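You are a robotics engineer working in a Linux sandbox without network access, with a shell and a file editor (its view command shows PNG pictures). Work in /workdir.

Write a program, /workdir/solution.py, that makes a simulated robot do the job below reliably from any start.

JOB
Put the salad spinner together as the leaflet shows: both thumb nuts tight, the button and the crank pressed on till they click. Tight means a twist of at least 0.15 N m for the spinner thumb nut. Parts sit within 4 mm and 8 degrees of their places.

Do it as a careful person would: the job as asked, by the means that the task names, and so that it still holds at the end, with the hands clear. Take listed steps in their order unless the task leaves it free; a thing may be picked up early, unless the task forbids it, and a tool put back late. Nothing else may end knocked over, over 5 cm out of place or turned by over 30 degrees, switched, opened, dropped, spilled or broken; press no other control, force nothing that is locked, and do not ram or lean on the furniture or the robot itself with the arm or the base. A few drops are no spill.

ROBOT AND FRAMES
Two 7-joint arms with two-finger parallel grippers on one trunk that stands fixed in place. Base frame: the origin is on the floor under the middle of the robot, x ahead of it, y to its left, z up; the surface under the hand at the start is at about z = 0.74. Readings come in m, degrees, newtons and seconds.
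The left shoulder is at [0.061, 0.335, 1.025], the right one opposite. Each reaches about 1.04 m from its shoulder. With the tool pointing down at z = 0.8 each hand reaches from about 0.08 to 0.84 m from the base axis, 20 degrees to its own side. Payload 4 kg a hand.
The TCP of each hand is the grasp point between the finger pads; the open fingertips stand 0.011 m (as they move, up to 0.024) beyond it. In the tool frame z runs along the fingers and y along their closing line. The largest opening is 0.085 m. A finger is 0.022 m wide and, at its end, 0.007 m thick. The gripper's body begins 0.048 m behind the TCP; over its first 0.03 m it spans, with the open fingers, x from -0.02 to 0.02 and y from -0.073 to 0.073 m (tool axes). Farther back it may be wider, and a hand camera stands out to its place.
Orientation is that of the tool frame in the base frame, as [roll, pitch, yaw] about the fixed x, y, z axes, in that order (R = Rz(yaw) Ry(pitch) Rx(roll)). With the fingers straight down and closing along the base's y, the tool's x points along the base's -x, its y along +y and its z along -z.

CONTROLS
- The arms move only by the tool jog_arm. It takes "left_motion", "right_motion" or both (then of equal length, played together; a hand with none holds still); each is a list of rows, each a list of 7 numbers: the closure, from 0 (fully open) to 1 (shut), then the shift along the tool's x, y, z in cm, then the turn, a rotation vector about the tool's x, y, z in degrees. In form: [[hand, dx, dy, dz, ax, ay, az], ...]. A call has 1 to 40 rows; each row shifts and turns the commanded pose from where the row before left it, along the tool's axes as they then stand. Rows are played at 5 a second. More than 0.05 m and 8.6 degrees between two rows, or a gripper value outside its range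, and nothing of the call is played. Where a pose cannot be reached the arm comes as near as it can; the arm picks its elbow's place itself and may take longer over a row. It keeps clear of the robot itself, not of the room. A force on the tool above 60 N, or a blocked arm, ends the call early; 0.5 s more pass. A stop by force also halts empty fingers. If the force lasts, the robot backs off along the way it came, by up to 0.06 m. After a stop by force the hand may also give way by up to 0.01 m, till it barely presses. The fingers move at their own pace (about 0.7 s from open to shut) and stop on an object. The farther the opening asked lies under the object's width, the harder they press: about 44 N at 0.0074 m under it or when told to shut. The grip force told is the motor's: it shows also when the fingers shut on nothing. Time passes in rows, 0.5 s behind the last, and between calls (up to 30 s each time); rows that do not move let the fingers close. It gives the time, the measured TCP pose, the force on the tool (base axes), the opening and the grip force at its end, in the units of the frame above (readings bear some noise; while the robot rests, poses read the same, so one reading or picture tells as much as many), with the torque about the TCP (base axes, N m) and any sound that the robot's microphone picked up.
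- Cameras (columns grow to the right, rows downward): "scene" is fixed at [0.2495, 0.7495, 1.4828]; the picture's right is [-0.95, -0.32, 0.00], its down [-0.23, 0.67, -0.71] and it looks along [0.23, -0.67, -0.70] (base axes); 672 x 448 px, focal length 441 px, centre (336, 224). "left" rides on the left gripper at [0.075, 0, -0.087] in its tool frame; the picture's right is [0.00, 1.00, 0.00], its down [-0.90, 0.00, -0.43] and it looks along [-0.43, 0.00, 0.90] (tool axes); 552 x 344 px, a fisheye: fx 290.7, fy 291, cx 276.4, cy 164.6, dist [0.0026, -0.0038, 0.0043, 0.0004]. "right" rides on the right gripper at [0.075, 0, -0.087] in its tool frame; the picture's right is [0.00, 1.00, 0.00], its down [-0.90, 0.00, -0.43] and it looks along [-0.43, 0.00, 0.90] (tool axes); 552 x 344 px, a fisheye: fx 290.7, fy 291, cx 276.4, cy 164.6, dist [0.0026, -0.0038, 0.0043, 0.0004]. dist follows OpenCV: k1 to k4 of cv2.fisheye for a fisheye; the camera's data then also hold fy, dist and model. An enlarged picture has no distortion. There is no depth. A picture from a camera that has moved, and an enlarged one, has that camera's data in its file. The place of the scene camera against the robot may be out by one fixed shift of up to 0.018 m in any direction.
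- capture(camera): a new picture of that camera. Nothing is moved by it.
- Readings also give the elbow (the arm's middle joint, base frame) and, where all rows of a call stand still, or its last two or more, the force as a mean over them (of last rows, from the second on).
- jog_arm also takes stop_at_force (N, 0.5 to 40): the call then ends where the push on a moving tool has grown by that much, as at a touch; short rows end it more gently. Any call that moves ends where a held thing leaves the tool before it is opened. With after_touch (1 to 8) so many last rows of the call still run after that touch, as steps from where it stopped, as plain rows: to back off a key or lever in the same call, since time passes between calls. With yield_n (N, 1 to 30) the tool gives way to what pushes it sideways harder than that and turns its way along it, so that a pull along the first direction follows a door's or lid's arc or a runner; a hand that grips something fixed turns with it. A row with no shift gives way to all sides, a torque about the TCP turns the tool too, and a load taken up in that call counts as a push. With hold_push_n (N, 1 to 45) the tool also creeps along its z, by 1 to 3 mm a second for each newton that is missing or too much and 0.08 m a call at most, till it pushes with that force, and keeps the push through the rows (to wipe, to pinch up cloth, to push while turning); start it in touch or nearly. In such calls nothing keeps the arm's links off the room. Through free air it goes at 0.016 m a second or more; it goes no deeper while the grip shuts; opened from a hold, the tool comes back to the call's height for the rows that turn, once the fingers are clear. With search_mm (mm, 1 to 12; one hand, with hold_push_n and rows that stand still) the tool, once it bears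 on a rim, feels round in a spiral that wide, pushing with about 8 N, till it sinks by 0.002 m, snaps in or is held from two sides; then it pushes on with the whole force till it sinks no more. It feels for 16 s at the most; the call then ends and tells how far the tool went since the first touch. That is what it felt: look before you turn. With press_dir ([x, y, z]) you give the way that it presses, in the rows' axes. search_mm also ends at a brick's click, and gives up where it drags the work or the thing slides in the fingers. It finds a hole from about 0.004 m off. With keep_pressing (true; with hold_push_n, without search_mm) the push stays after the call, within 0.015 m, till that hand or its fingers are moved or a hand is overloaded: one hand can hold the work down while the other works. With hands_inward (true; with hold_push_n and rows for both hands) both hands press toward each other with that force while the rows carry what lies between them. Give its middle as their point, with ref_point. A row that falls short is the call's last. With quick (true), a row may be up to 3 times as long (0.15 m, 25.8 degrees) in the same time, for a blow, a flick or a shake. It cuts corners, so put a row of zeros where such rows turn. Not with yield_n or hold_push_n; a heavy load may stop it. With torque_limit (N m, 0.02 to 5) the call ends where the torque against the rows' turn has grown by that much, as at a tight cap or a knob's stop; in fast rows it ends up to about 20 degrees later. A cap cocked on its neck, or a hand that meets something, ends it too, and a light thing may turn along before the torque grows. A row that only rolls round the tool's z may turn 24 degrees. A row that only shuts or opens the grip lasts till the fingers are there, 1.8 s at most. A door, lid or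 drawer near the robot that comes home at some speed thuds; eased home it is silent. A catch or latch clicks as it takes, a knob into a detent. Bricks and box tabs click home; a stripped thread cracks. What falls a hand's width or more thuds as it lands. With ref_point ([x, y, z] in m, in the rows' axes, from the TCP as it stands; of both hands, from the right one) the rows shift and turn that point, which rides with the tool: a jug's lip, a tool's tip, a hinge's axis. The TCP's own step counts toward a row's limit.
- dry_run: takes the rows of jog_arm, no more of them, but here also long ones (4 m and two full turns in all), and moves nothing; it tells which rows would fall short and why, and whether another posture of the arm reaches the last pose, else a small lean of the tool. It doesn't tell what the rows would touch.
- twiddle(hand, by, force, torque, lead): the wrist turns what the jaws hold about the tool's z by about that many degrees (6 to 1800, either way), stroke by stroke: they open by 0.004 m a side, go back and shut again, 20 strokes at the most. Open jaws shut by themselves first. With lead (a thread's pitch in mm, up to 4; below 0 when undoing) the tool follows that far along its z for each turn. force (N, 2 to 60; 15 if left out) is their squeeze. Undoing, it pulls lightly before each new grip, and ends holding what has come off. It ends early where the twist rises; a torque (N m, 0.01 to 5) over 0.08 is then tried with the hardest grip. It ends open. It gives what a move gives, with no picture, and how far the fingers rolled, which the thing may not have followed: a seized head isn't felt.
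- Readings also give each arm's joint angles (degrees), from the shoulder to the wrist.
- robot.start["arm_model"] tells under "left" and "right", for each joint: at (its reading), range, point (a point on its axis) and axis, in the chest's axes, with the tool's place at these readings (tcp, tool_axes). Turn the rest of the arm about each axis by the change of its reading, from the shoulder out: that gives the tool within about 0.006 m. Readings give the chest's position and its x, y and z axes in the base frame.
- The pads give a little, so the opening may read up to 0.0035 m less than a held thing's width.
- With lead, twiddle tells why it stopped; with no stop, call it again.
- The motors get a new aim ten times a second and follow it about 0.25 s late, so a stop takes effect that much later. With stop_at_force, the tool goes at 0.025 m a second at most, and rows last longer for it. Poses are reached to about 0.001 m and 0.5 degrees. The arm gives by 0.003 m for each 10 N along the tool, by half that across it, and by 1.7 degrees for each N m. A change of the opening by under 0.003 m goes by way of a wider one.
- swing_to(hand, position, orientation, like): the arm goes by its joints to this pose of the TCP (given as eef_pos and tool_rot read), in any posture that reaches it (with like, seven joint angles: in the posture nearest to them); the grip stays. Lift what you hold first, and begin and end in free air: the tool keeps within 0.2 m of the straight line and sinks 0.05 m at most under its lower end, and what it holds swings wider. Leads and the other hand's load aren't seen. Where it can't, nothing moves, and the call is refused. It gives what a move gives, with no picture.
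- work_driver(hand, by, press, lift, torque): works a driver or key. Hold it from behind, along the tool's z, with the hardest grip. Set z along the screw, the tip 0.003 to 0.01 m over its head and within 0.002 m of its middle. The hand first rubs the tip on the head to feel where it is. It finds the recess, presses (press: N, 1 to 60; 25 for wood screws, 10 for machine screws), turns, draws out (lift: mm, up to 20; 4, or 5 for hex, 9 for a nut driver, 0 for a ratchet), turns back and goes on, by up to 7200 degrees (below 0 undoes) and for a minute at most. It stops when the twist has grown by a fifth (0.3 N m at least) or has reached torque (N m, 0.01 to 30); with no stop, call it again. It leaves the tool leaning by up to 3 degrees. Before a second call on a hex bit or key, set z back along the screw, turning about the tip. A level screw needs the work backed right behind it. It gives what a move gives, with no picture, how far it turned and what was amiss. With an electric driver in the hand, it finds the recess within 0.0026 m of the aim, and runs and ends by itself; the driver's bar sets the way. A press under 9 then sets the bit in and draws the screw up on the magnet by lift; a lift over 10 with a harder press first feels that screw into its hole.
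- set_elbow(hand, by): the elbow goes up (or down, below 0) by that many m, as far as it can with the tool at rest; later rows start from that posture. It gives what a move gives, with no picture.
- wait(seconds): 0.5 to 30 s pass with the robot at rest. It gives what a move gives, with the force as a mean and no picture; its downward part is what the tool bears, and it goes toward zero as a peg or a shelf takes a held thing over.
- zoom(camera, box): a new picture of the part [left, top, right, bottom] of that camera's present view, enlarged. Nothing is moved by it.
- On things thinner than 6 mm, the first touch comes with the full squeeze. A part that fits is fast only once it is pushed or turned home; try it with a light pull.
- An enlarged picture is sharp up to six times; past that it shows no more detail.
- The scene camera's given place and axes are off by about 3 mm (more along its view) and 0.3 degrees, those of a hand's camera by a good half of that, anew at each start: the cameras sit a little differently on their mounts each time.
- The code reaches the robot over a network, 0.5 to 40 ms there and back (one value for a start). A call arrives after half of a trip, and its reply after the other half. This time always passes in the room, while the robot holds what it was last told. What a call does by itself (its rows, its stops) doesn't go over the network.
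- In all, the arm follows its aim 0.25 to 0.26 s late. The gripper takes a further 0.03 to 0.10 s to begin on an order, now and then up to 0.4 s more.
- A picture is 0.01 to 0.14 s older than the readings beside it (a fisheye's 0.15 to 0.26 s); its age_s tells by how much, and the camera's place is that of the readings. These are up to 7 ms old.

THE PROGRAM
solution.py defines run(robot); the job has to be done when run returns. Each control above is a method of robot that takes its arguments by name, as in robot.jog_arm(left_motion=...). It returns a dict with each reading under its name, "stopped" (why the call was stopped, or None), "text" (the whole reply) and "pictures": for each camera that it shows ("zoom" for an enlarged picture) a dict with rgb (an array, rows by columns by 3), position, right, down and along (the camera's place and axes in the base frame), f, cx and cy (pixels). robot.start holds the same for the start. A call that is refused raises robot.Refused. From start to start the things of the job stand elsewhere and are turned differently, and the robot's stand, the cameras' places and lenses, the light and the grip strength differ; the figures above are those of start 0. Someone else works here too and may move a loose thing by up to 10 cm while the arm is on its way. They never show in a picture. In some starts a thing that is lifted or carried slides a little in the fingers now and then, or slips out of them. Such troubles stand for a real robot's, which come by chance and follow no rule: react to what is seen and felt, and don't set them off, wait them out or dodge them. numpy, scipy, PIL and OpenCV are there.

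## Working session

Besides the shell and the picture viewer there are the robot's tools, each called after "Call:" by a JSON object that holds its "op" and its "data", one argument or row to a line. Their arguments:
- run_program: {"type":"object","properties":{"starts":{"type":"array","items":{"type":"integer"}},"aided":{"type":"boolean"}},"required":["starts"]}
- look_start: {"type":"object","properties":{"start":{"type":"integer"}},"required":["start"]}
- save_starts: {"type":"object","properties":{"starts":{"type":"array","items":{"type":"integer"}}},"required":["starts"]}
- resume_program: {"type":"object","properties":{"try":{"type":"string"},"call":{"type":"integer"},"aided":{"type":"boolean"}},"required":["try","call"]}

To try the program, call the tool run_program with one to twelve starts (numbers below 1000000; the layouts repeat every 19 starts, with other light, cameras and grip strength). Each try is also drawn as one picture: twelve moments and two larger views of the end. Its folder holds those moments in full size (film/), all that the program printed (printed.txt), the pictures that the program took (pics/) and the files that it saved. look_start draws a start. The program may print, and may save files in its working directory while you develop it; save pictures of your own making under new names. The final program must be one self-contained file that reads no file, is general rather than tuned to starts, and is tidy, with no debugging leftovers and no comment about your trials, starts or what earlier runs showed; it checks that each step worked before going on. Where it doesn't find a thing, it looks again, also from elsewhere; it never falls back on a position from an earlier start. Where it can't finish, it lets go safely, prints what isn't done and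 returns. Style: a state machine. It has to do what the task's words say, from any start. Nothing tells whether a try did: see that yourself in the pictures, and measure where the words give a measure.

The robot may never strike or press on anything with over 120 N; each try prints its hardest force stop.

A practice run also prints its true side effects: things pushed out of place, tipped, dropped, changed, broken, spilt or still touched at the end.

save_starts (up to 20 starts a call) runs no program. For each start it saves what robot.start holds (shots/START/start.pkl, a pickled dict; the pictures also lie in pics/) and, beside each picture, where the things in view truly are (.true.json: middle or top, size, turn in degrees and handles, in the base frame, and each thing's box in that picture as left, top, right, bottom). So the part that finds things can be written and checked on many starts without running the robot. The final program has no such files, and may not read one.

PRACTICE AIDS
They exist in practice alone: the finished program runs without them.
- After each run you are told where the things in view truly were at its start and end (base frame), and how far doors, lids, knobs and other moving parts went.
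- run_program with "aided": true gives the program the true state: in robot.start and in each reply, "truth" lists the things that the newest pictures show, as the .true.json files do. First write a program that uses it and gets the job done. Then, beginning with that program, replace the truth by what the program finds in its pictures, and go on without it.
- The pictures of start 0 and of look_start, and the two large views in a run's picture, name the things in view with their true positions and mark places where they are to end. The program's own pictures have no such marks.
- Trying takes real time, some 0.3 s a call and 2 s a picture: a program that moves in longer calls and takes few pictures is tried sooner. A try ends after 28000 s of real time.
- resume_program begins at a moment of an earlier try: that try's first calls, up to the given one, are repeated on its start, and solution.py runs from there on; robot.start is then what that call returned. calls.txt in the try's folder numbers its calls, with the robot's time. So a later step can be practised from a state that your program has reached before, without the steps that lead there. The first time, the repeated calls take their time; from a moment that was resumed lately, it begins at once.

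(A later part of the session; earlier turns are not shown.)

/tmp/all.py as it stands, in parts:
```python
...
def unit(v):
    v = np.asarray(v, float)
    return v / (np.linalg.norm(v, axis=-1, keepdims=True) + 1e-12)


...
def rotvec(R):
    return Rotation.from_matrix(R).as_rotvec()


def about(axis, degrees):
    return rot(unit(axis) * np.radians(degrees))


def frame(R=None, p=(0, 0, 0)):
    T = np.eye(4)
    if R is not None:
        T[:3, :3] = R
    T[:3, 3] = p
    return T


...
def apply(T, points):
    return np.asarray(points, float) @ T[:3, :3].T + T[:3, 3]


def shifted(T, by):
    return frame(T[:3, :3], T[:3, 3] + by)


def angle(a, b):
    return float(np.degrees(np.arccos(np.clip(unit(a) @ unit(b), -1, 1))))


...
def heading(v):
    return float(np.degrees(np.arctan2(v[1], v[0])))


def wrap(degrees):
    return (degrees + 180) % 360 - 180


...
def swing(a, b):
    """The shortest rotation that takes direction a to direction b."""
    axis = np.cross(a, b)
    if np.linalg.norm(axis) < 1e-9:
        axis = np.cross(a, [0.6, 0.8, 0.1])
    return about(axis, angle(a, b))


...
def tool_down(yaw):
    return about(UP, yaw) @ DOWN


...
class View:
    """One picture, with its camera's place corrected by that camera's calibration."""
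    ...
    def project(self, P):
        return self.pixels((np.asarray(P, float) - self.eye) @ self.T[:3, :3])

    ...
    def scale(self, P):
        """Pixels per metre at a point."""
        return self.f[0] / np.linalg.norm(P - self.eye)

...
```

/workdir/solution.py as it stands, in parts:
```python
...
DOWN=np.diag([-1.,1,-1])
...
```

View /workdir/m.png

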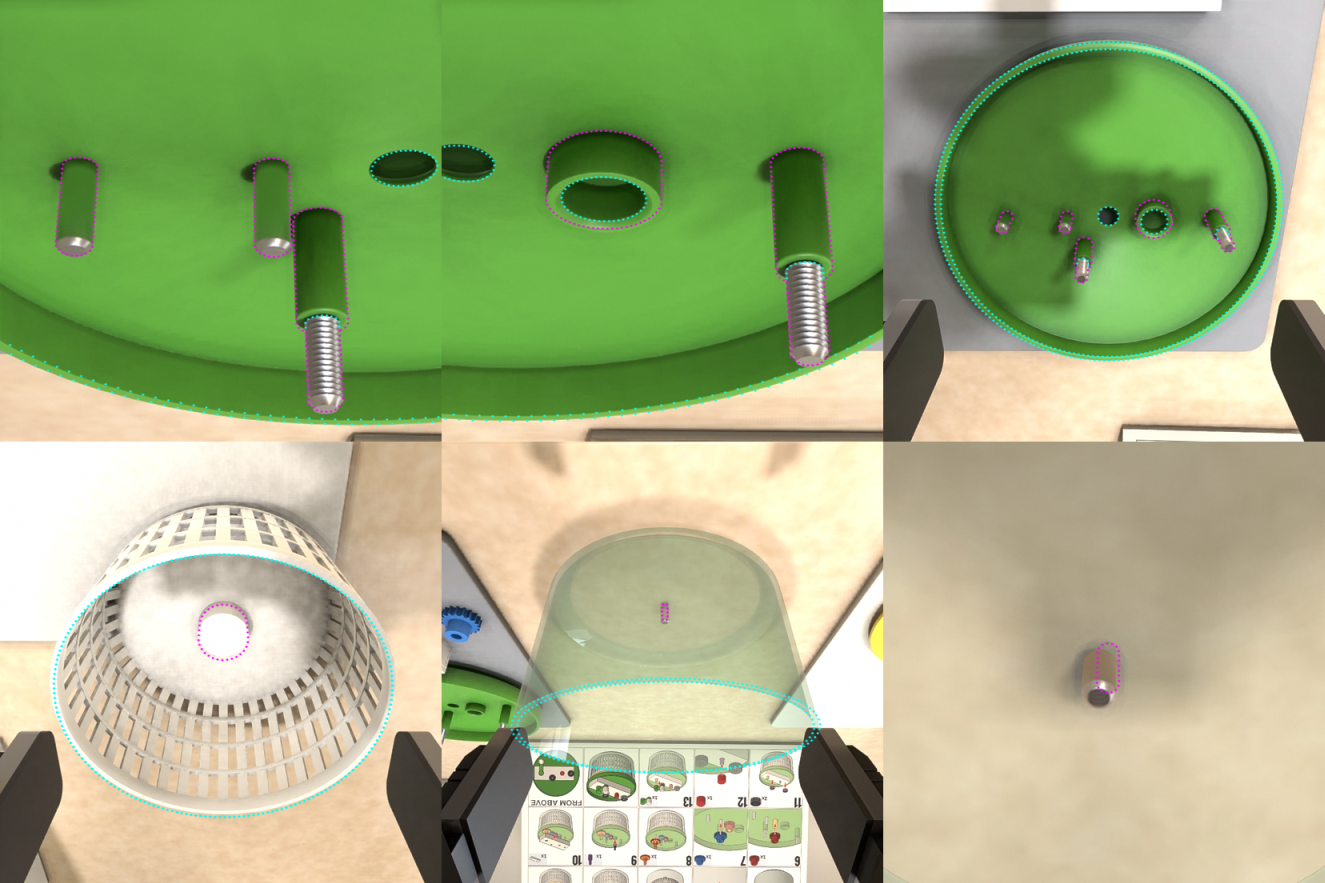

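```bash
cd /workdir/dev; cat > p4_arm.py <<'EOF'


# ---------------------------------------------------------------- arms

class Trouble(Exception):
    """A step did not work out; the text says how."""


def reach_of_tips(gap):
    """How far the fingertips stand beyond the TCP at an opening."""
    return float(np.interp(gap, [0, 0.0126, 0.025, 0.0425, 0.059, 0.073, 0.085],
                           [0.0240, 0.0242, 0.0238, 0.0220, 0.0189, 0.0150, 0.0106]))


def lean_and_yaw(R):
    lean = rotvec(swing(-UP, R[:, 2])) if angle(-UP, R[:, 2]) > 1e-4 else np.zeros(3)
    return lean, heading(-(rot(-lean) @ R)[:, 0])


class Arm:
    def __init__(self, robot, side, log):
        self.robot, self.side, self.log = robot, side, log
        model = robot.start['arm_model'][side]
        joints = np.array(model['point']) @ np.array(robot.start['chest axes']) + robot.start['chest position']
        self.shoulder = joints[1]
        self.upper = np.linalg.norm(joints[3] - joints[1])
        self.fore = np.linalg.norm(joints[5] - joints[3])
        self.wrist = np.linalg.norm(np.array(model['tcp']) - model['point'][5])
        self.roll_sign = np.sign(np.dot(model['axis'][6], model['tool_axes'][2]))
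        self.sign = np.sign(self.shoulder[1])
        self.closure = 0.0
        self.correction = np.eye(4)
        self.take(robot.start)
        self.aim = self.T
        self.at_rest = True

    def take(self, reply):
        key = self.side + '_'
        self.reply = reply
        self.T = frame(Rotation.from_euler('xyz', reply[key + 'tool_rot'], degrees=True).as_matrix(),
                       reply[key + 'eef_pos'])
        self.gap, self.squeeze = reply[key + 'finger_gap'], reply[key + 'gripper_force']
        self.force, self.moment = np.array(reply[key + 'force']), np.array(reply[key + 'moment'])
        self.winding = 180 - self.roll_sign * reply[key + 'joint angles'][6]
        self.elbow = np.array(reply[key + 'elbow'])
        self.log(self, reply)
        return reply

    @property
    def p(self):
        return self.T[:3, 3]

    def posture(self, T):
        """With the elbow at its highest: the wrist's distance, its bend, and the last joint's winding (0 to 360)."""
        z = T[:3, 2]
        out = T[:3, 3] - self.wrist * z - self.shoulder
        d = np.linalg.norm(out)
        hinge = unit(np.cross(UP, out))
        a = (self.upper ** 2 - self.fore ** 2 + d * d) / (2 * d)
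        elbow = out / d * a + np.cross(out / d, hinge) * np.sqrt(max(self.upper ** 2 - a * a, 0))
        fore = unit(out - elbow)
        m = unit(np.cross(fore, z))
        winding = -np.degrees(np.arctan2(np.cross(m, T[:3, 1]) @ z, m @ T[:3, 1])) % 360
        return d, angle(fore, z), winding, angle(m, hinge)

    def strain(self, T):
        """0 for an easy pose, towards 1 near a joint's limit, above 1 for one that is out of reach."""
        d, bend, winding, twist = self.posture(T)
        longest = self.upper + self.fore
        return max(0, (0.31 - d) / 0.052, (d - longest + 0.09) / 0.075, (bend - 90) / 22, (35 - bend) / 22,
                   (abs(winding - 180) - 115) / 45, (twist - 80) / 40)

    def rows(self, poses):
        rows, last = [], self.aim
        for T in poses:
            step = inv(last) @ T
            rows.append([float(x) for x in (self.closure, *step[:3, 3] * 100, *np.degrees(rotvec(step[:3, :3])))])
            last = T
        return rows

    def play(self, poses, **options):
        """Moves through the poses; returns why the move was stopped, or None."""
        for i in range(0, len(poses), 40):
            part = poses[i:i + 40]
            reply = self.take(self.robot.jog_arm(**{self.side + '_motion': self.rows(part)}, **options))
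            self.at_rest = False
            self.aim = self.T if reply['stopped'] or 'hold_push_n' in options or 'yield_n' in options else part[-1]
            if reply['stopped']:
                return reply['stopped']
        return None

    def straight(self, A, B, step=0.035, turn=8.0):
        v = rotvec(A[:3, :3].T @ B[:3, :3])
        d = B[:3, 3] - A[:3, 3]
        count = int(np.ceil(max(np.linalg.norm(d) / step, np.degrees(np.linalg.norm(v)) / turn, 1e-6)))
        return [frame(A[:3, :3] @ rot(v * s), A[:3, 3] + d * s) for s in np.arange(1, count + 1) / count]

    def bearing(self, T):
        return heading(T[:3, 3] - self.wrist * T[:3, 2] - self.shoulder)

    def wound(self, A, B, winding, step=0.04):
        """A straight way from A to B that turns the hand the way round that its last joint allows."""
        (lean_a, yaw_a), (lean_b, yaw_b) = lean_and_yaw(A[:3, :3]), lean_and_yaw(B[:3, :3])
        about_right = self.posture(B)[2] - winding + wrap(self.bearing(B) - self.bearing(A))
        turn = about_right + wrap(yaw_b - yaw_a - about_right)
        d = B[:3, 3] - A[:3, 3]
        sweep = np.hypot(turn, np.degrees(np.linalg.norm(lean_b - lean_a)))
        count = int(np.ceil(max(np.linalg.norm(d) / step, sweep / 7.8, 1e-6)))
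        return [frame(rot(lean_a + (lean_b - lean_a) * s) @ tool_down(yaw_a + turn * s), A[:3, 3] + d * s)
                for s in np.arange(1, count + 1) / count]

    def move(self, T, step=0.035, **options):
        return self.play(self.straight(self.aim, T, step), **options)

    def set_gap(self, gap):
        self.closure = float(np.clip(1 - gap / 0.085, 0, 1))
        self.play([self.aim])

    def wait(self, seconds=0.5):
        self.take(self.robot.wait(seconds=seconds))
        self.at_rest = True

    def settle(self, T, within=0.25 * MM, tries=3):
        """Takes up what the arm falls short of a pose in free air."""
        for _ in range(tries):
            if not self.at_rest:
                self.wait()
            miss = inv(self.T) @ T
            if np.linalg.norm(miss[:2, 3]) < within and np.linalg.norm(rotvec(miss[:3, :3])) < 0.005:
                return
            self.move(self.aim @ miss)

    def raise_elbow(self):
        self.take(self.robot.set_elbow(hand=self.side, by=0.3))
        self.at_rest = False
EOF
cat > x1.py <<'EOF'
LOG=open('log.txt','w',buffering=1)
def say(*a): print(*a,file=LOG)
np.set_printoptions(precision=1,suppress=True,linewidth=200)
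TR={}
def log(arm,r):
    if 'truth' in r:
        TR.clear()
        for t in r['truth']: TR.setdefault(t['name'],[]).append(t)
    extra=[l for l in r['text'].split('\n') if not l.startswith(('left_','right_','chest','time','left joints','right joints'))]
    l,y=lean_and_yaw(arm.T[:3,:3])
    say(' ',r['time'],arm.side[0],arm.p*1e3,'yaw%.1f'%y,np.degrees(l[:2]),'F',arm.force,'Mz',arm.moment[2],'gap%.1f'%(arm.gap*1e3),arm.squeeze,'w%.0f'%arm.winding,'el',np.round(arm.elbow*100).astype(int),' '.join(extra)[:260])
def travel(a,T,z=.93):
    A=a.aim; up=frame(A[:3,:3],[A[0,3],A[1,3],max(A[2,3],z)]); B=frame(T[:3,:3],[T[0,3],T[1,3],max(T[2,3],z)])
    a.play(a.straight(A,up)+a.wound(up,B,a.winding)+a.straight(B,T))
def snap(robot,a,P,size,name):
    if not a.at_rest: a.wait()
    c=frame(np.array([[0,1,0],[-.902,0,-.4315],[-.4315,0,.902]]).T,[.075,0,-.087]); C=a.T@c
    v=View(dict(robot.start['pictures'][a.side],position=C[:3,3],right=C[:3,0],down=C[:3,1],along=C[:3,2]))
    u,w=v.project(np.array(P)); s=min(171,max(46,size/2*v.scale(np.array(P)))); u=np.clip(u,s,552-s);w=np.clip(w,s,344-s)
    r=robot.zoom(camera=a.side,box=[int(u-s),int(w-s),int(u-s)+int(2*s),int(w-s)+int(2*s)]); z=r['pictures']['zoom']
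    pickle.dump(z,open(name+'.pkl','wb')); cv2.imwrite(name+'.png',z['rgb'][...,::-1])
def truth(robot,n,i=0,cam='scene'):
    r=robot.capture(camera=cam); t=[t for t in r['truth'] if t['name']==n][i]; say('TRUTH',t); return t
def pick(a,xy,ztip,yaw,w):
    a.closure=1-(w+.012)/.085
    T=frame(tool_down(yaw),[xy[0],xy[1],ztip+reach_of_tips(w)])
    travel(a,shifted(T,[0,0,.03]),.95); a.settle(shifted(T,[0,0,.03]),tries=1); a.move(shifted(a.aim,[0,0,-.03]),.005,stop_at_force=5); a.set_gap(0)
    return a.T.copy()
def insert(a,xy,zfrom,zto,yaw,f=6):
    T=frame(tool_down(yaw),[xy[0],xy[1],zfrom]); travel(a,T,.95); a.settle(T)
    return a.move(shifted(a.aim,[0,0,zto-zfrom]),.001,stop_at_force=f)
def release(a,w):
    a.set_gap(w); a.move(shifted(a.aim,[0,0,.1]))
import pickle
EOF
cat > x2.py <<'EOF'
def run(robot):
    L,R=Arm(robot,'left',log),Arm(robot,'right',log); T0={k:np.array(v[0]['centre']) for k,v in TR.items()}
    travel(R,frame(tool_down(-100),[.42,-.36,1.02])); R.raise_elbow()
    travel(L,frame(tool_down(90),[.42,.3,1.02])); L.raise_elbow()
    bowl=np.array([.3833,-.0748])
    def under(name):
        travel(L,frame(tool_down(90),[.5,.08,1.12]),1.0)
        Rr=about(UP,90)@about([0,1,0],-75)@DOWN; P=L.p+[0,0,-.035]
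        c=np.array([.075,0,-.087]); al=Rr@np.array([-.4315,0,.902])
        R.play(R.wound(R.aim,frame(Rr,P-al*.3-Rr@c),R.winding)) 
        snap(robot,R,P,.06 if name=='bush' else .2,'under_'+name)
        travel(R,frame(tool_down(-100),[.42,-.36,1.02])); R.raise_elbow()
    say('BUSH'); G=pick(L,[.3979,.4025],.747,90,.016); L.move(shifted(L.aim,[0,0,.05])); snap(robot,L,L.p-[0,0,.022],.04,'hand_bush')
    h=G[2,3]-.74
    travel(L,frame(tool_down(90),[*bowl,.80])); snap(robot,L,[*bowl,.765],.05,'over_pin')
    insert_low=lambda a,xy,z0,z1,yaw,f=6:(a.move(frame(tool_down(yaw),[*xy,z0])),a.settle(frame(tool_down(yaw),[*xy,z0])),a.move(shifted(a.aim,[0,0,z1-z0]),.001,stop_at_force=f))
    insert_low(L,bowl,.76+h,.735+h,90); say('foot',L.p[2]-h); release(L,.026); truth(robot,'pivot bush')
    say('BASKET'); G=pick(L,[.615,.2956],.7525,90,.028); h=G[2,3]-.748; L.move(shifted(L.aim,[0,0,.05])); snap(robot,L,L.p-[0,0,.022],.1,'hand_basket')
    insert(L,bowl,.765+h,.735+h,90); say('foot',L.p[2]-h); release(L,.036); truth(robot,'spinner basket')
    say('DISC'); G=pick(L,[.376,.1465],.767,90,.009); h=G[2,3]-.748; L.move(shifted(L.aim,[0,0,.05])); snap(robot,L,L.p-[0,0,.022],.1,'hand_disc')
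    insert(L,bowl,.83+h,.81+h,90); say('foot',L.p[2]-h); release(L,.03); t=truth(robot,'drive disc')
    travel(L,frame(tool_down(90),[.42,.36,1.02]))
    say('LID'); lid=frame(about(UP,-89.85),[.5316,-.2944,.748]); post=apply(lid,[.013,.017,0])
    G=pick(R,post,.7615,-89.85+90+0,.009) if False else None
    G=pick(R,post,.7615,180.15,.009); rel=inv(lid)@G; R.move(shifted(R.aim,[0,0,.05])); snap(robot,R,R.p-[0,0,.022],.1,'hand_lid')
    B=frame(about(UP,-90),[.3843,-.0748,.853]); X=B@rel; h=X[2,3]-.853
    insert(R,X[:2,3],X[2,3],.825+h,180); say('foot',R.p[2]-h); snap(robot,R,R.p-[0,0,.022],.1,'set_lid'); release(R,.018); truth(robot,'spinner lid')
    snap(robot,R,[*bowl,.85],.2,'lid_on')
EOF
cat > build.sh <<'EOF'
#!/bin/bash
cd /workdir/dev; cat p[0-9]*.py "$@" > ../solution.py; python3 -m py_compile ../solution.py
EOF
chmod +x build.sh; ./build.sh x1.py x2.py
```

```text
(no output)
```

Call:
{"op": "run_program", "data": {
  "starts": [0],
  "aided": true
}}

```text
start 0: the program ran to its end; ended at 122 s after 88 calls; force stops 0; side effects: none; picture: runs/007_start0/film.png
truly, at the start (base frame, m): spinner bowl middle [0.384, -0.075, 0.79], turned 1.0 degrees; pivot bush middle [0.398, 0.403, 0.748], turned 71.0 degrees; spinner basket middle [0.615, 0.295, 0.787], turned 162.0 degrees; drive disc middle [0.377, 0.146, 0.769], turned 10.0 degrees; spinner lid middle [0.531, -0.295, 0.771], turned -90.0 degrees; red pinion middle [0.304, -0.538, 0.748], turned 22.0 degrees; blue idler gear middle [0.387, -0.219, 0.756], turned 62.0 degrees; orange crank gear middle [0.365, -0.492, 0.768], turned -144.0 degrees; brake plunger middle [0.573, -0.469, 0.766], turned -123.0 degrees; gear cover middle [0.405, -0.321, 0.759], turned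 -90.0 degrees; spinner thumb nut middle [0.366, 0.451, 0.747], turned 90.0 degrees; spinner thumb nut middle [0.43, 0.308, 0.755], turned -13.0 degrees; brake button middle [0.496, 0.292, 0.755], turned -62.0 degrees; spinner crank middle [0.493, -0.524, 0.757], turned 169.0 degrees; grey salad spinner board middle [0.471, -0.345, 0.752], turned -90.0 degrees; white salad spinner board middle [0.471, 0.205, 0.744], turned -90.0 degrees
truly, at the end (base frame, m): spinner bowl middle [0.383, -0.075, 0.79], turned 1.0 degrees; pivot bush middle [0.383, -0.075, 0.752], turned 71.0 degrees; spinner basket middle [0.383, -0.075, 0.786], turned 162.0 degrees; drive disc middle [0.383, -0.076, 0.84], turned 10.0 degrees; spinner lid middle [0.383, -0.075, 0.856], turned -90.0 degrees; red pinion middle [0.304, -0.538, 0.748], turned 22.0 degrees; blue idler gear middle [0.387, -0.219, 0.756], turned 62.0 degrees; orange crank gear middle [0.365, -0.492, 0.768], turned -144.0 degrees; brake plunger middle [0.573, -0.469, 0.766], turned -123.0 degrees; gear cover middle [0.405, -0.321, 0.759], turned -90.0 degrees; spinner thumb nut middle [0.366, 0.451, 0.747], turned 90.0 degrees; spinner thumb nut middle [0.43, 0.308, 0.755], turned -13.0 degrees; brake button middle [0.496, 0.292, 0.755], turned -62.0 degrees; spinner crank middle [0.493, -0.524, 0.757], turned 169.0 degrees; white salad spinner board middle [0.471, 0.205, 0.744], turned -90.0 degrees; grey salad spinner board middle [0.471, -0.345, 0.752], turned -90.0 degrees
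```

```bash
cd /workdir; cut -c1-330 runs/007*/log.txt | sed 's/the commanded pose.*//; s/the force on the tool changed by as much as was asked/F/'
```

```text
  0.0 l [ 447.8  104.1 1063.7] yaw-0.0 [ 0. -0.] F [-0.4 -0.1  0. ] Mz 0.0 gap85.4 0.1 w38 el [ 21  30 142] 
  0.0 r [ 493.3 -228.6 1056.7] yaw-0.0 [ 0.  -0.1] F [-1.2 -1.2 -0.7] Mz 0.01 gap84.8 0.0 w320 el [ 25 -43 139] 
  3.6 r [ 420.7 -360.5 1020.2] yaw-99.8 [0.2 0.1] F [ 1.  -0.2 -0.2] Mz -0.04 gap84.8 0.0 w254 el [ 12 -40 143] 
  5.4 r [ 420.8 -360.3 1020.3] yaw-99.7 [0.2 0.1] F [-0.4  0.3  0.9] Mz 0.01 gap84.8 0.0 w262 el [ 13 -36 144] right hand out of reach, approached as far as the arm can: row 1
  8.7 l [ 420.2  299.7 1020.7] yaw90.1 [-0.2  0.1] F [-0.3  0.  -0.5] Mz 0.04 gap85.4 0.2 w95 el [ 13  34 144] 
  9.5 l [ 420.3  299.6 1020.5] yaw90.0 [-0.2  0.1] F [0.  0.1 0. ] Mz -0.02 gap85.4 0.1 w95 el [ 13  34 144] left hand out of reach, approached as far as the arm can: row 1
BUSH
  12.7 l [398.5 402.4 800.6] yaw90.1 [-0.1 -0. ] F [-0.2  0.5  0. ] Mz 0.0 gap27.5 0.0 w78 el [ 26  38 139] 
  13.7 l [398.4 402.4 801.1] yaw90.0 [-0.1 -0.1] F [-0.1  0.1 -0.4] Mz 0.03 gap27.5 0.1 w78 el [ 26  38 139] 
  14.4 l [397.3 403.  801. ] yaw90.1 [-0.1 -0.1] F [-1.1 -1.3 -0.6] Mz -0.03 gap27.5 0.1 w78 el [ 26  38 139] 
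  16.3 l [396.7 402.3 771.8] yaw90.0 [-0.1 -0. ] F [-0.3 -1.5  0.1] Mz -0.01 gap27.5 0.0 w78 el [ 29  39 138] 
  17.4 l [396.6 402.3 772. ] yaw90.0 [-0.1 -0. ] F [-0.4  0.9  1.1] Mz 0.01 gap16.2 44.2 w78 el [ 29  39 138] 
  18.4 l [397.9 403.  822.5] yaw90.0 [-0.1 -0. ] F [-1.  -1.  -0.4] Mz -0.03 gap16.2 26.1 w76 el [ 24  37 140] 
  19.4 l [397.6 402.9 822. ] yaw90.0 [-0.1 -0. ] F [ 0.8  0.1 -0.5] Mz 0.0 gap16.2 43.7 w76 el [ 24  37 140] 
  24.0 l [383.1 -76.7 801. ] yaw90.0 [-0.2 -0.1] F [-0.1 -0.4  1.2] Mz 0.02 gap16.2 43.9 w149 el [ 27  12 133] 
  25.0 l [383.1 -76.2 801. ] yaw90.0 [-0.1 -0. ] F [-0.4 -0.5  0.7] Mz -0.01 gap16.2 43.5 w149 el [ 27  12 133] 
  25.8 l [384.1 -76.1 792.8] yaw90.0 [ 0. -0.] F [ 0.1  0.6 -0.8] Mz -0.01 gap16.2 43.7 w149 el [ 27  12 132] 
  26.8 l [384.  -76.2 792.9] yaw90.0 [-0.1 -0. ] F [-0.3  0.1  0.5] Mz -0.01 gap16.2 43.6 w149 el [ 27  12 132] 
  27.5 l [383.5 -74.2 791.9] yaw90.0 [-0.1 -0. ] F [ 0.  -0.4  0.5] Mz -0.02 gap16.2 43.5 w149 el [ 27  12 132] 
  28.5 l [383.3 -74.2 791.9] yaw90.0 [-0.1 -0. ] F [-0.3  0.   0.4] Mz 0.0 gap16.2 43.7 w149 el [ 27  12 132] 
  29.2 l [383.3 -74.2 791.8] yaw90.0 [-0.1 -0. ] F [0.4 0.  0.2] Mz -0.02 gap16.2 43.8 w149 el [ 27  12 132] 
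  30.2 l [383.3 -74.2 791.9] yaw90.0 [-0.1 -0. ] F [ 0.8 -0.1  0.5] Mz 0.0 gap16.2 43.4 w149 el [ 27  12 132] 
  30.9 l [382.7 -75.2 791.8] yaw90.0 [0.4 0.2] F [ 0.  -0.5  0.5] Mz -0.02 gap16.2 43.6 w149 el [ 27  12 132] 
  35.5 l [383.1 -74.8 776. ] yaw90.0 [0.4 0.2] F [-0.4 -0.9  0.5] Mz -0.02 gap16.2 43.3 w149 el [ 27  12 131] stopped in row 20 (left hand): F; 
foot 0.744
  36.4 l [383.  -74.8 775.9] yaw90.0 [0.4 0.2] F [ 0.7 -0.6 -0.8] Mz 0.01 gap26.0 0.1 w149 el [ 28  11 131] 
  37.5 l [383.  -73.7 875.3] yaw90.0 [ 0.2 -0. ] F [-0.1 -0.5  0. ] Mz -0.01 gap26.0 0.1 w148 el [ 25  15 135] 
TRUTH {'name': 'pivot bush', 'centre': [0.383, -0.074, 0.752], 'size': [0.016, 0.016, 0.016], 'yaw': 72.0, 'tilt': 0, 'foot_top_z': [0.744, 0.76]}
BASKET
  41.9 l [615.1 295.5 807. ] yaw90.0 [-0.3 -0.3] F [ 0.4 -0.1 -0.3] Mz 0.02 gap40.1 0.1 w99 el [ 37  34 131] 
  42.9 l [614.9 295.6 806.5] yaw90.0 [-0.2 -0.3] F [0.2 0.  0.2] Mz -0.02 gap40.1 0.1 w99 el [ 37  34 131] 
  43.6 l [614.8 295.7 805.6] yaw90.0 [ 0.3 -0.1] F [-0.5  0.5  0.6] Mz -0.01 gap40.1 0.0 w99 el [ 37  34 131] 
  45.5 l [614.  295.6 775. ] yaw90.0 [ 0.3 -0.1] F [0.3 0.3 0.1] Mz 0.02 gap40.1 0.0 w100 el [ 38  34 130] 
  46.7 l [614.1 295.5 776.2] yaw90.0 [ 0.3 -0. ] F [-0.2 -0.3 -0.9] Mz 0.02 gap28.1 44.0 w100 el [ 38  34 130] 
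  47.6 l [613.7 295.1 825.6] yaw89.9 [0.2 0.1] F [-0.4 -1.2 -1.4] Mz -0.01 gap28.1 44.0 w99 el [ 36  34 132] 
  48.6 l [614.5 295.9 826. ] yaw90.0 [-0.   0.1] F [ 0.4 -1.  -0.6] Mz 0.03 gap28.1 43.3 w99 el [ 36  34 132] 
  53.2 l [383.4 -75.5 793.1] yaw90.0 [-0.4 -0.2] F [-0.6  0.  -1.4] Mz 0.03 gap28.1 43.6 w149 el [ 27  12 132] 
  54.2 l [383.  -74.9 793.1] yaw90.0 [-0.3 -0.2] F [ 0.1  0.6 -1.1] Mz 0.02 gap28.1 44.0 w149 el [ 27  12 132] 
  54.9 l [382.8 -74.9 792.8] yaw90.0 [ 0.2 -0. ] F [ 0.1  0.4 -0.2] Mz 0.01 gap28.1 43.3 w149 el [ 27  12 132] 
  55.9 l [383.  -75.  792.9] yaw90.0 [ 0.2 -0. ] F [ 0.2 -0.5 -0.4] Mz -0.01 gap28.1 44.7 w149 el [ 27  12 132] 
  56.6 l [383.  -75.  792.9] yaw90.0 [ 0.2 -0. ] F [ 0.4  0.  -1.7] Mz 0.01 gap28.1 43.4 w149 el [ 27  12 132] 
  57.6 l [383.  -75.  792.9] yaw90.0 [ 0.2 -0. ] F [-0.8 -0.1 -0.8] Mz -0.03 gap28.1 43.6 w149 el [ 27  12 132] 
  58.4 l [383.2 -75.2 793.9] yaw90.0 [-0.4 -0.2] F [-0.3  0.1 -1. ] Mz 0.0 gap28.1 43.7 w149 el [ 27  13 132] 
  63.5 l [383.3 -75.  775.2] yaw90.0 [-0.3 -0.1] F [0.4 0.3 0.3] Mz -0.04 gap28.1 43.2 w150 el [ 28  12 131] stopped in row 23 (left hand): F; 
foot 0.747
  64.5 l [383.3 -75.  775.2] yaw90.0 [-0.3 -0.1] F [0.7 0.4 0.6] Mz 0.0 gap36.3 0.0 w150 el [ 28  12 131] 
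  65.6 l [384.2 -74.5 875. ] yaw90.0 [-0.4 -0.2] F [-1.3 -0.1 -0.2] Mz 0.01 gap36.3 0.1 w148 el [ 25  16 136] 
TRUTH {'name': 'spinner basket', 'centre': [0.383, -0.075, 0.786], 'size': [0.151, 0.151, 0.078], 'yaw': 162.0, 'tilt': 0, 'foot_top_z': [0.747, 0.825]}
DISC
  68.7 l [375.7 147.1 820. ] yaw90.0 [0.1 0. ] F [-0.1 -0.5  0.3] Mz -0.02 gap21.4 0.0 w128 el [ 25  26 140] 
  69.7 l [375.7 147.  820.3] yaw90.0 [ 0.  -0.1] F [-0.2 -0.1  0.1] Mz -0.03 gap21.4 0.2 w128 el [ 25  26 140] 
  70.5 l [376.3 146.1 821.4] yaw90.0 [ 0.  -0.1] F [ 0.3 -0.2  0.7] Mz -0.02 gap21.4 0.1 w128 el [ 25  25 139] 
  72.4 l [376.5 146.4 791.3] yaw90.0 [ 0.  -0.1] F [-0.6 -1.  -0.2] Mz 0.01 gap21.4 0.1 w129 el [ 27  24 138] 
  73.3 l [376.5 146.4 791.3] yaw90.0 [ 0.  -0.1] F [-0.4 -0.7  0. ] Mz 0.01 gap9.0 43.7 w129 el [ 27  24 138] 
  74.2 l [376.3 146.6 841.8] yaw90.0 [ 0. -0.] F [ 0.6 -0.9 -0.4] Mz -0.01 gap9.0 43.2 w127 el [ 23  27 141] 
  75.2 l [376.4 146.6 841.3] yaw90.0 [ 0. -0.] F [0.7 0.  0.2] Mz -0.01 gap9.0 43.6 w127 el [ 23  26 141] 
  78.4 l [382.7 -74.7 872.1] yaw90.0 [ 0.  -0.1] F [ 0.2 -1.  -0.7] Mz -0.01 gap9.0 43.4 w149 el [ 25  15 136] 
  79.4 l [382.9 -74.6 872.6] yaw90.0 [ 0.  -0.1] F [ 1.4 -0.2  0.2] Mz 0.01 gap9.0 44.0 w149 el [ 25  15 136] 
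  80.2 l [384.2 -75.4 873.6] yaw90.0 [ 0. -0.] F [-1.  -0.1 -0.6] Mz -0.01 gap9.0 43.9 w149 el [ 25  15 135] 
  81.2 l [383.9 -75.2 873.2] yaw90.0 [ 0.  -0.1] F [-0.5 -0.7 -0.6] Mz 0.0 gap9.0 43.7 w149 el [ 25  15 135] 
  81.9 l [383.4 -73.8 872.9] yaw90.0 [ 0.  -0.1] F [ 0.3  0.7 -0.2] Mz 0.03 gap9.0 43.7 w149 el [ 25  15 135] 
  82.9 l [383.4 -74.  873. ] yaw90.0 [ 0.  -0.1] F [-0.4  0.2  0. ] Mz 0.04 gap9.0 43.4 w149 el [ 25  15 135] 
  83.6 l [384.2 -75.1 873.9] yaw90.0 [-0.2  0.4] F [-0.5 -0.2 -0.2] Mz -0.06 gap9.0 43.4 w148 el [ 25  15 135] 
  87.3 l [384.1 -75.4 862. ] yaw90.0 [-0.1  0.4] F [-0.1  0.3  0.2] Mz 0.01 gap9.0 43.7 w148 el [ 26  15 135] stopped in row 16 (left hand): F; 
foot 0.8187
  88.2 l [384.1 -75.4 861.9] yaw90.0 [-0.1  0.4] F [ 0.3  0.3 -0.4] Mz -0.06 gap29.5 0.1 w148 el [ 26  15 135] 
  89.3 l [384.2 -75.4 961.7] yaw90.0 [-0.2  0.4] F [-0.4  1.2  0.8] Mz 0.01 gap29.5 0.1 w147 el [ 23  18 138] 
TRUTH {'name': 'drive disc', 'centre': [0.383, -0.076, 0.84], 'size': [0.153, 0.153, 0.042], 'yaw': 10.0, 'tilt': 0, 'foot_top_z': [0.819, 0.861]}
  92.7 l [ 419.6  360.8 1021.5] yaw90.0 [0.3 0. ] F [ 0.3  0.5 -0.8] Mz -0.01 gap29.5 0.0 w86 el [ 12  35 144] 
LID
  97.0 r [ 549.6 -306.2  815.5] yaw-179.3 [0.4 0.2] F [-0.5  0.2  1.3] Mz 0.02 gap21.6 0.2 w177 el [ 33 -33 135] 
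  98.0 r [ 549.2 -306.2  815.1] yaw-179.3 [0.4 0.2] F [-0.4 -0.1 -0.1] Mz 0.03 gap21.6 0.0 w177 el [ 33 -33 135] 
  98.7 r [ 547.7 -306.9  814.7] yaw179.8 [-0.4  0. ] F [0.1 0.8 0.7] Mz 0.03 gap21.6 0.0 w176 el [ 33 -32 135] 
  100.7 r [ 548.2 -308.   785.9] yaw179.8 [-0.4  0. ] F [-0.4 -0.4  0. ] Mz -0.02 gap21.6 0.1 w176 el [ 34 -33 133] 
  101.8 r [ 548.2 -308.2  785.7] yaw179.8 [-0.3  0. ] F [-0.6  0.   0.6] Mz -0.04 gap9.2 44.0 w176 el [ 34 -33 133] 
  102.7 r [ 547.3 -308.   835.5] yaw179.8 [-0.4  0. ] F [-0.3 -0.6 -1.1] Mz 0.0 gap9.2 43.6 w176 el [ 32 -33 136] 
  103.7 r [ 547.6 -308.   835.7] yaw179.8 [-0.4  0. ] F [-0.4 -0.3 -1.3] Mz -0.01 gap9.2 43.4 w176 el [ 32 -33 136] 
  107.0 r [399.9 -88.4 891.2] yaw-179.4 [0.2 0.4] F [ 0.2  0.5 -1.3] Mz 0.03 gap9.2 43.5 w143 el [ 22 -24 140] 
  108.0 r [400.3 -88.8 891.5] yaw-179.4 [0.2 0.4] F [ 0.  -0.2 -1.1] Mz 0.01 gap9.2 44.1 w143 el [ 22 -25 140] 
  108.8 r [401.  -88.9 890.6] yaw179.7 [-0.1 -0.5] F [ 0.  -0.6 -1.2] Mz -0.01 gap9.2 43.7 w141 el [ 22 -24 140] 
  109.8 r [401.  -88.9 890.5] yaw179.7 [-0.1 -0.5] F [-0.3  0.3 -1.5] Mz 0.02 gap9.2 43.9 w141 el [ 22 -24 140] 
  110.5 r [400.8 -88.7 890.2] yaw179.7 [0.2 0.1] F [-0.1 -0.4 -1.6] Mz -0.02 gap9.2 43.7 w142 el [ 22 -25 141] 
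  111.5 r [400.8 -88.8 890.2] yaw179.7 [0.2 0.1] F [ 0.3  0.8 -1.6] Mz 0.02 gap9.2 43.5 w142 el [ 22 -24 141] 
  112.2 r [400.8 -88.7 890.9] yaw-179.8 [0.2 0.1] F [-0.6 -0.7 -1.6] Mz 0.03 gap9.2 44.1 w142 el [ 22 -24 141] 
  117.6 r [400.6 -88.1 870.7] yaw-179.8 [ 0. -0.] F [-0.3 -0.5  0.5] Mz 0.01 gap9.2 44.1 w142 el [ 23 -23 140] stopped in row 24 (right hand): F; 
foot 0.8330000000000001
  118.6 r [400.7 -88.1 870.7] yaw-179.8 [0.1 0. ] F [ 0.2 -0.1 -0.1] Mz -0.01 gap9.2 44.3 w142 el [ 23 -23 140] 
  119.6 r [400.7 -88.1 870.7] yaw-179.8 [0.1 0. ] F [ 0.1 -0.2 -0.2] Mz 0.04 gap17.8 0.1 w142 el [ 23 -23 140] 
  120.7 r [400.8 -88.9 971.1] yaw-179.8 [ 0.1 -0.1] F [-0.2  0.7 -0.2] Mz 0.01 gap17.8 0.1 w143 el [ 18 -26 142] 
TRUTH {'name': 'spinner lid', 'centre': [0.383, -0.075, 0.856], 'size': [0.176, 0.176, 0.046], 'yaw': -90.0, 'tilt': 0, 'foot_top_z': [0.833, 0.879]}
  121.8 r [400.7 -88.9 970.3] yaw-179.8 [0.1 0. ] F [-0.4  0.6 -0.6] Mz -0.02 gap17.8 0.1 w143 el [ 18 -26 142] 
```

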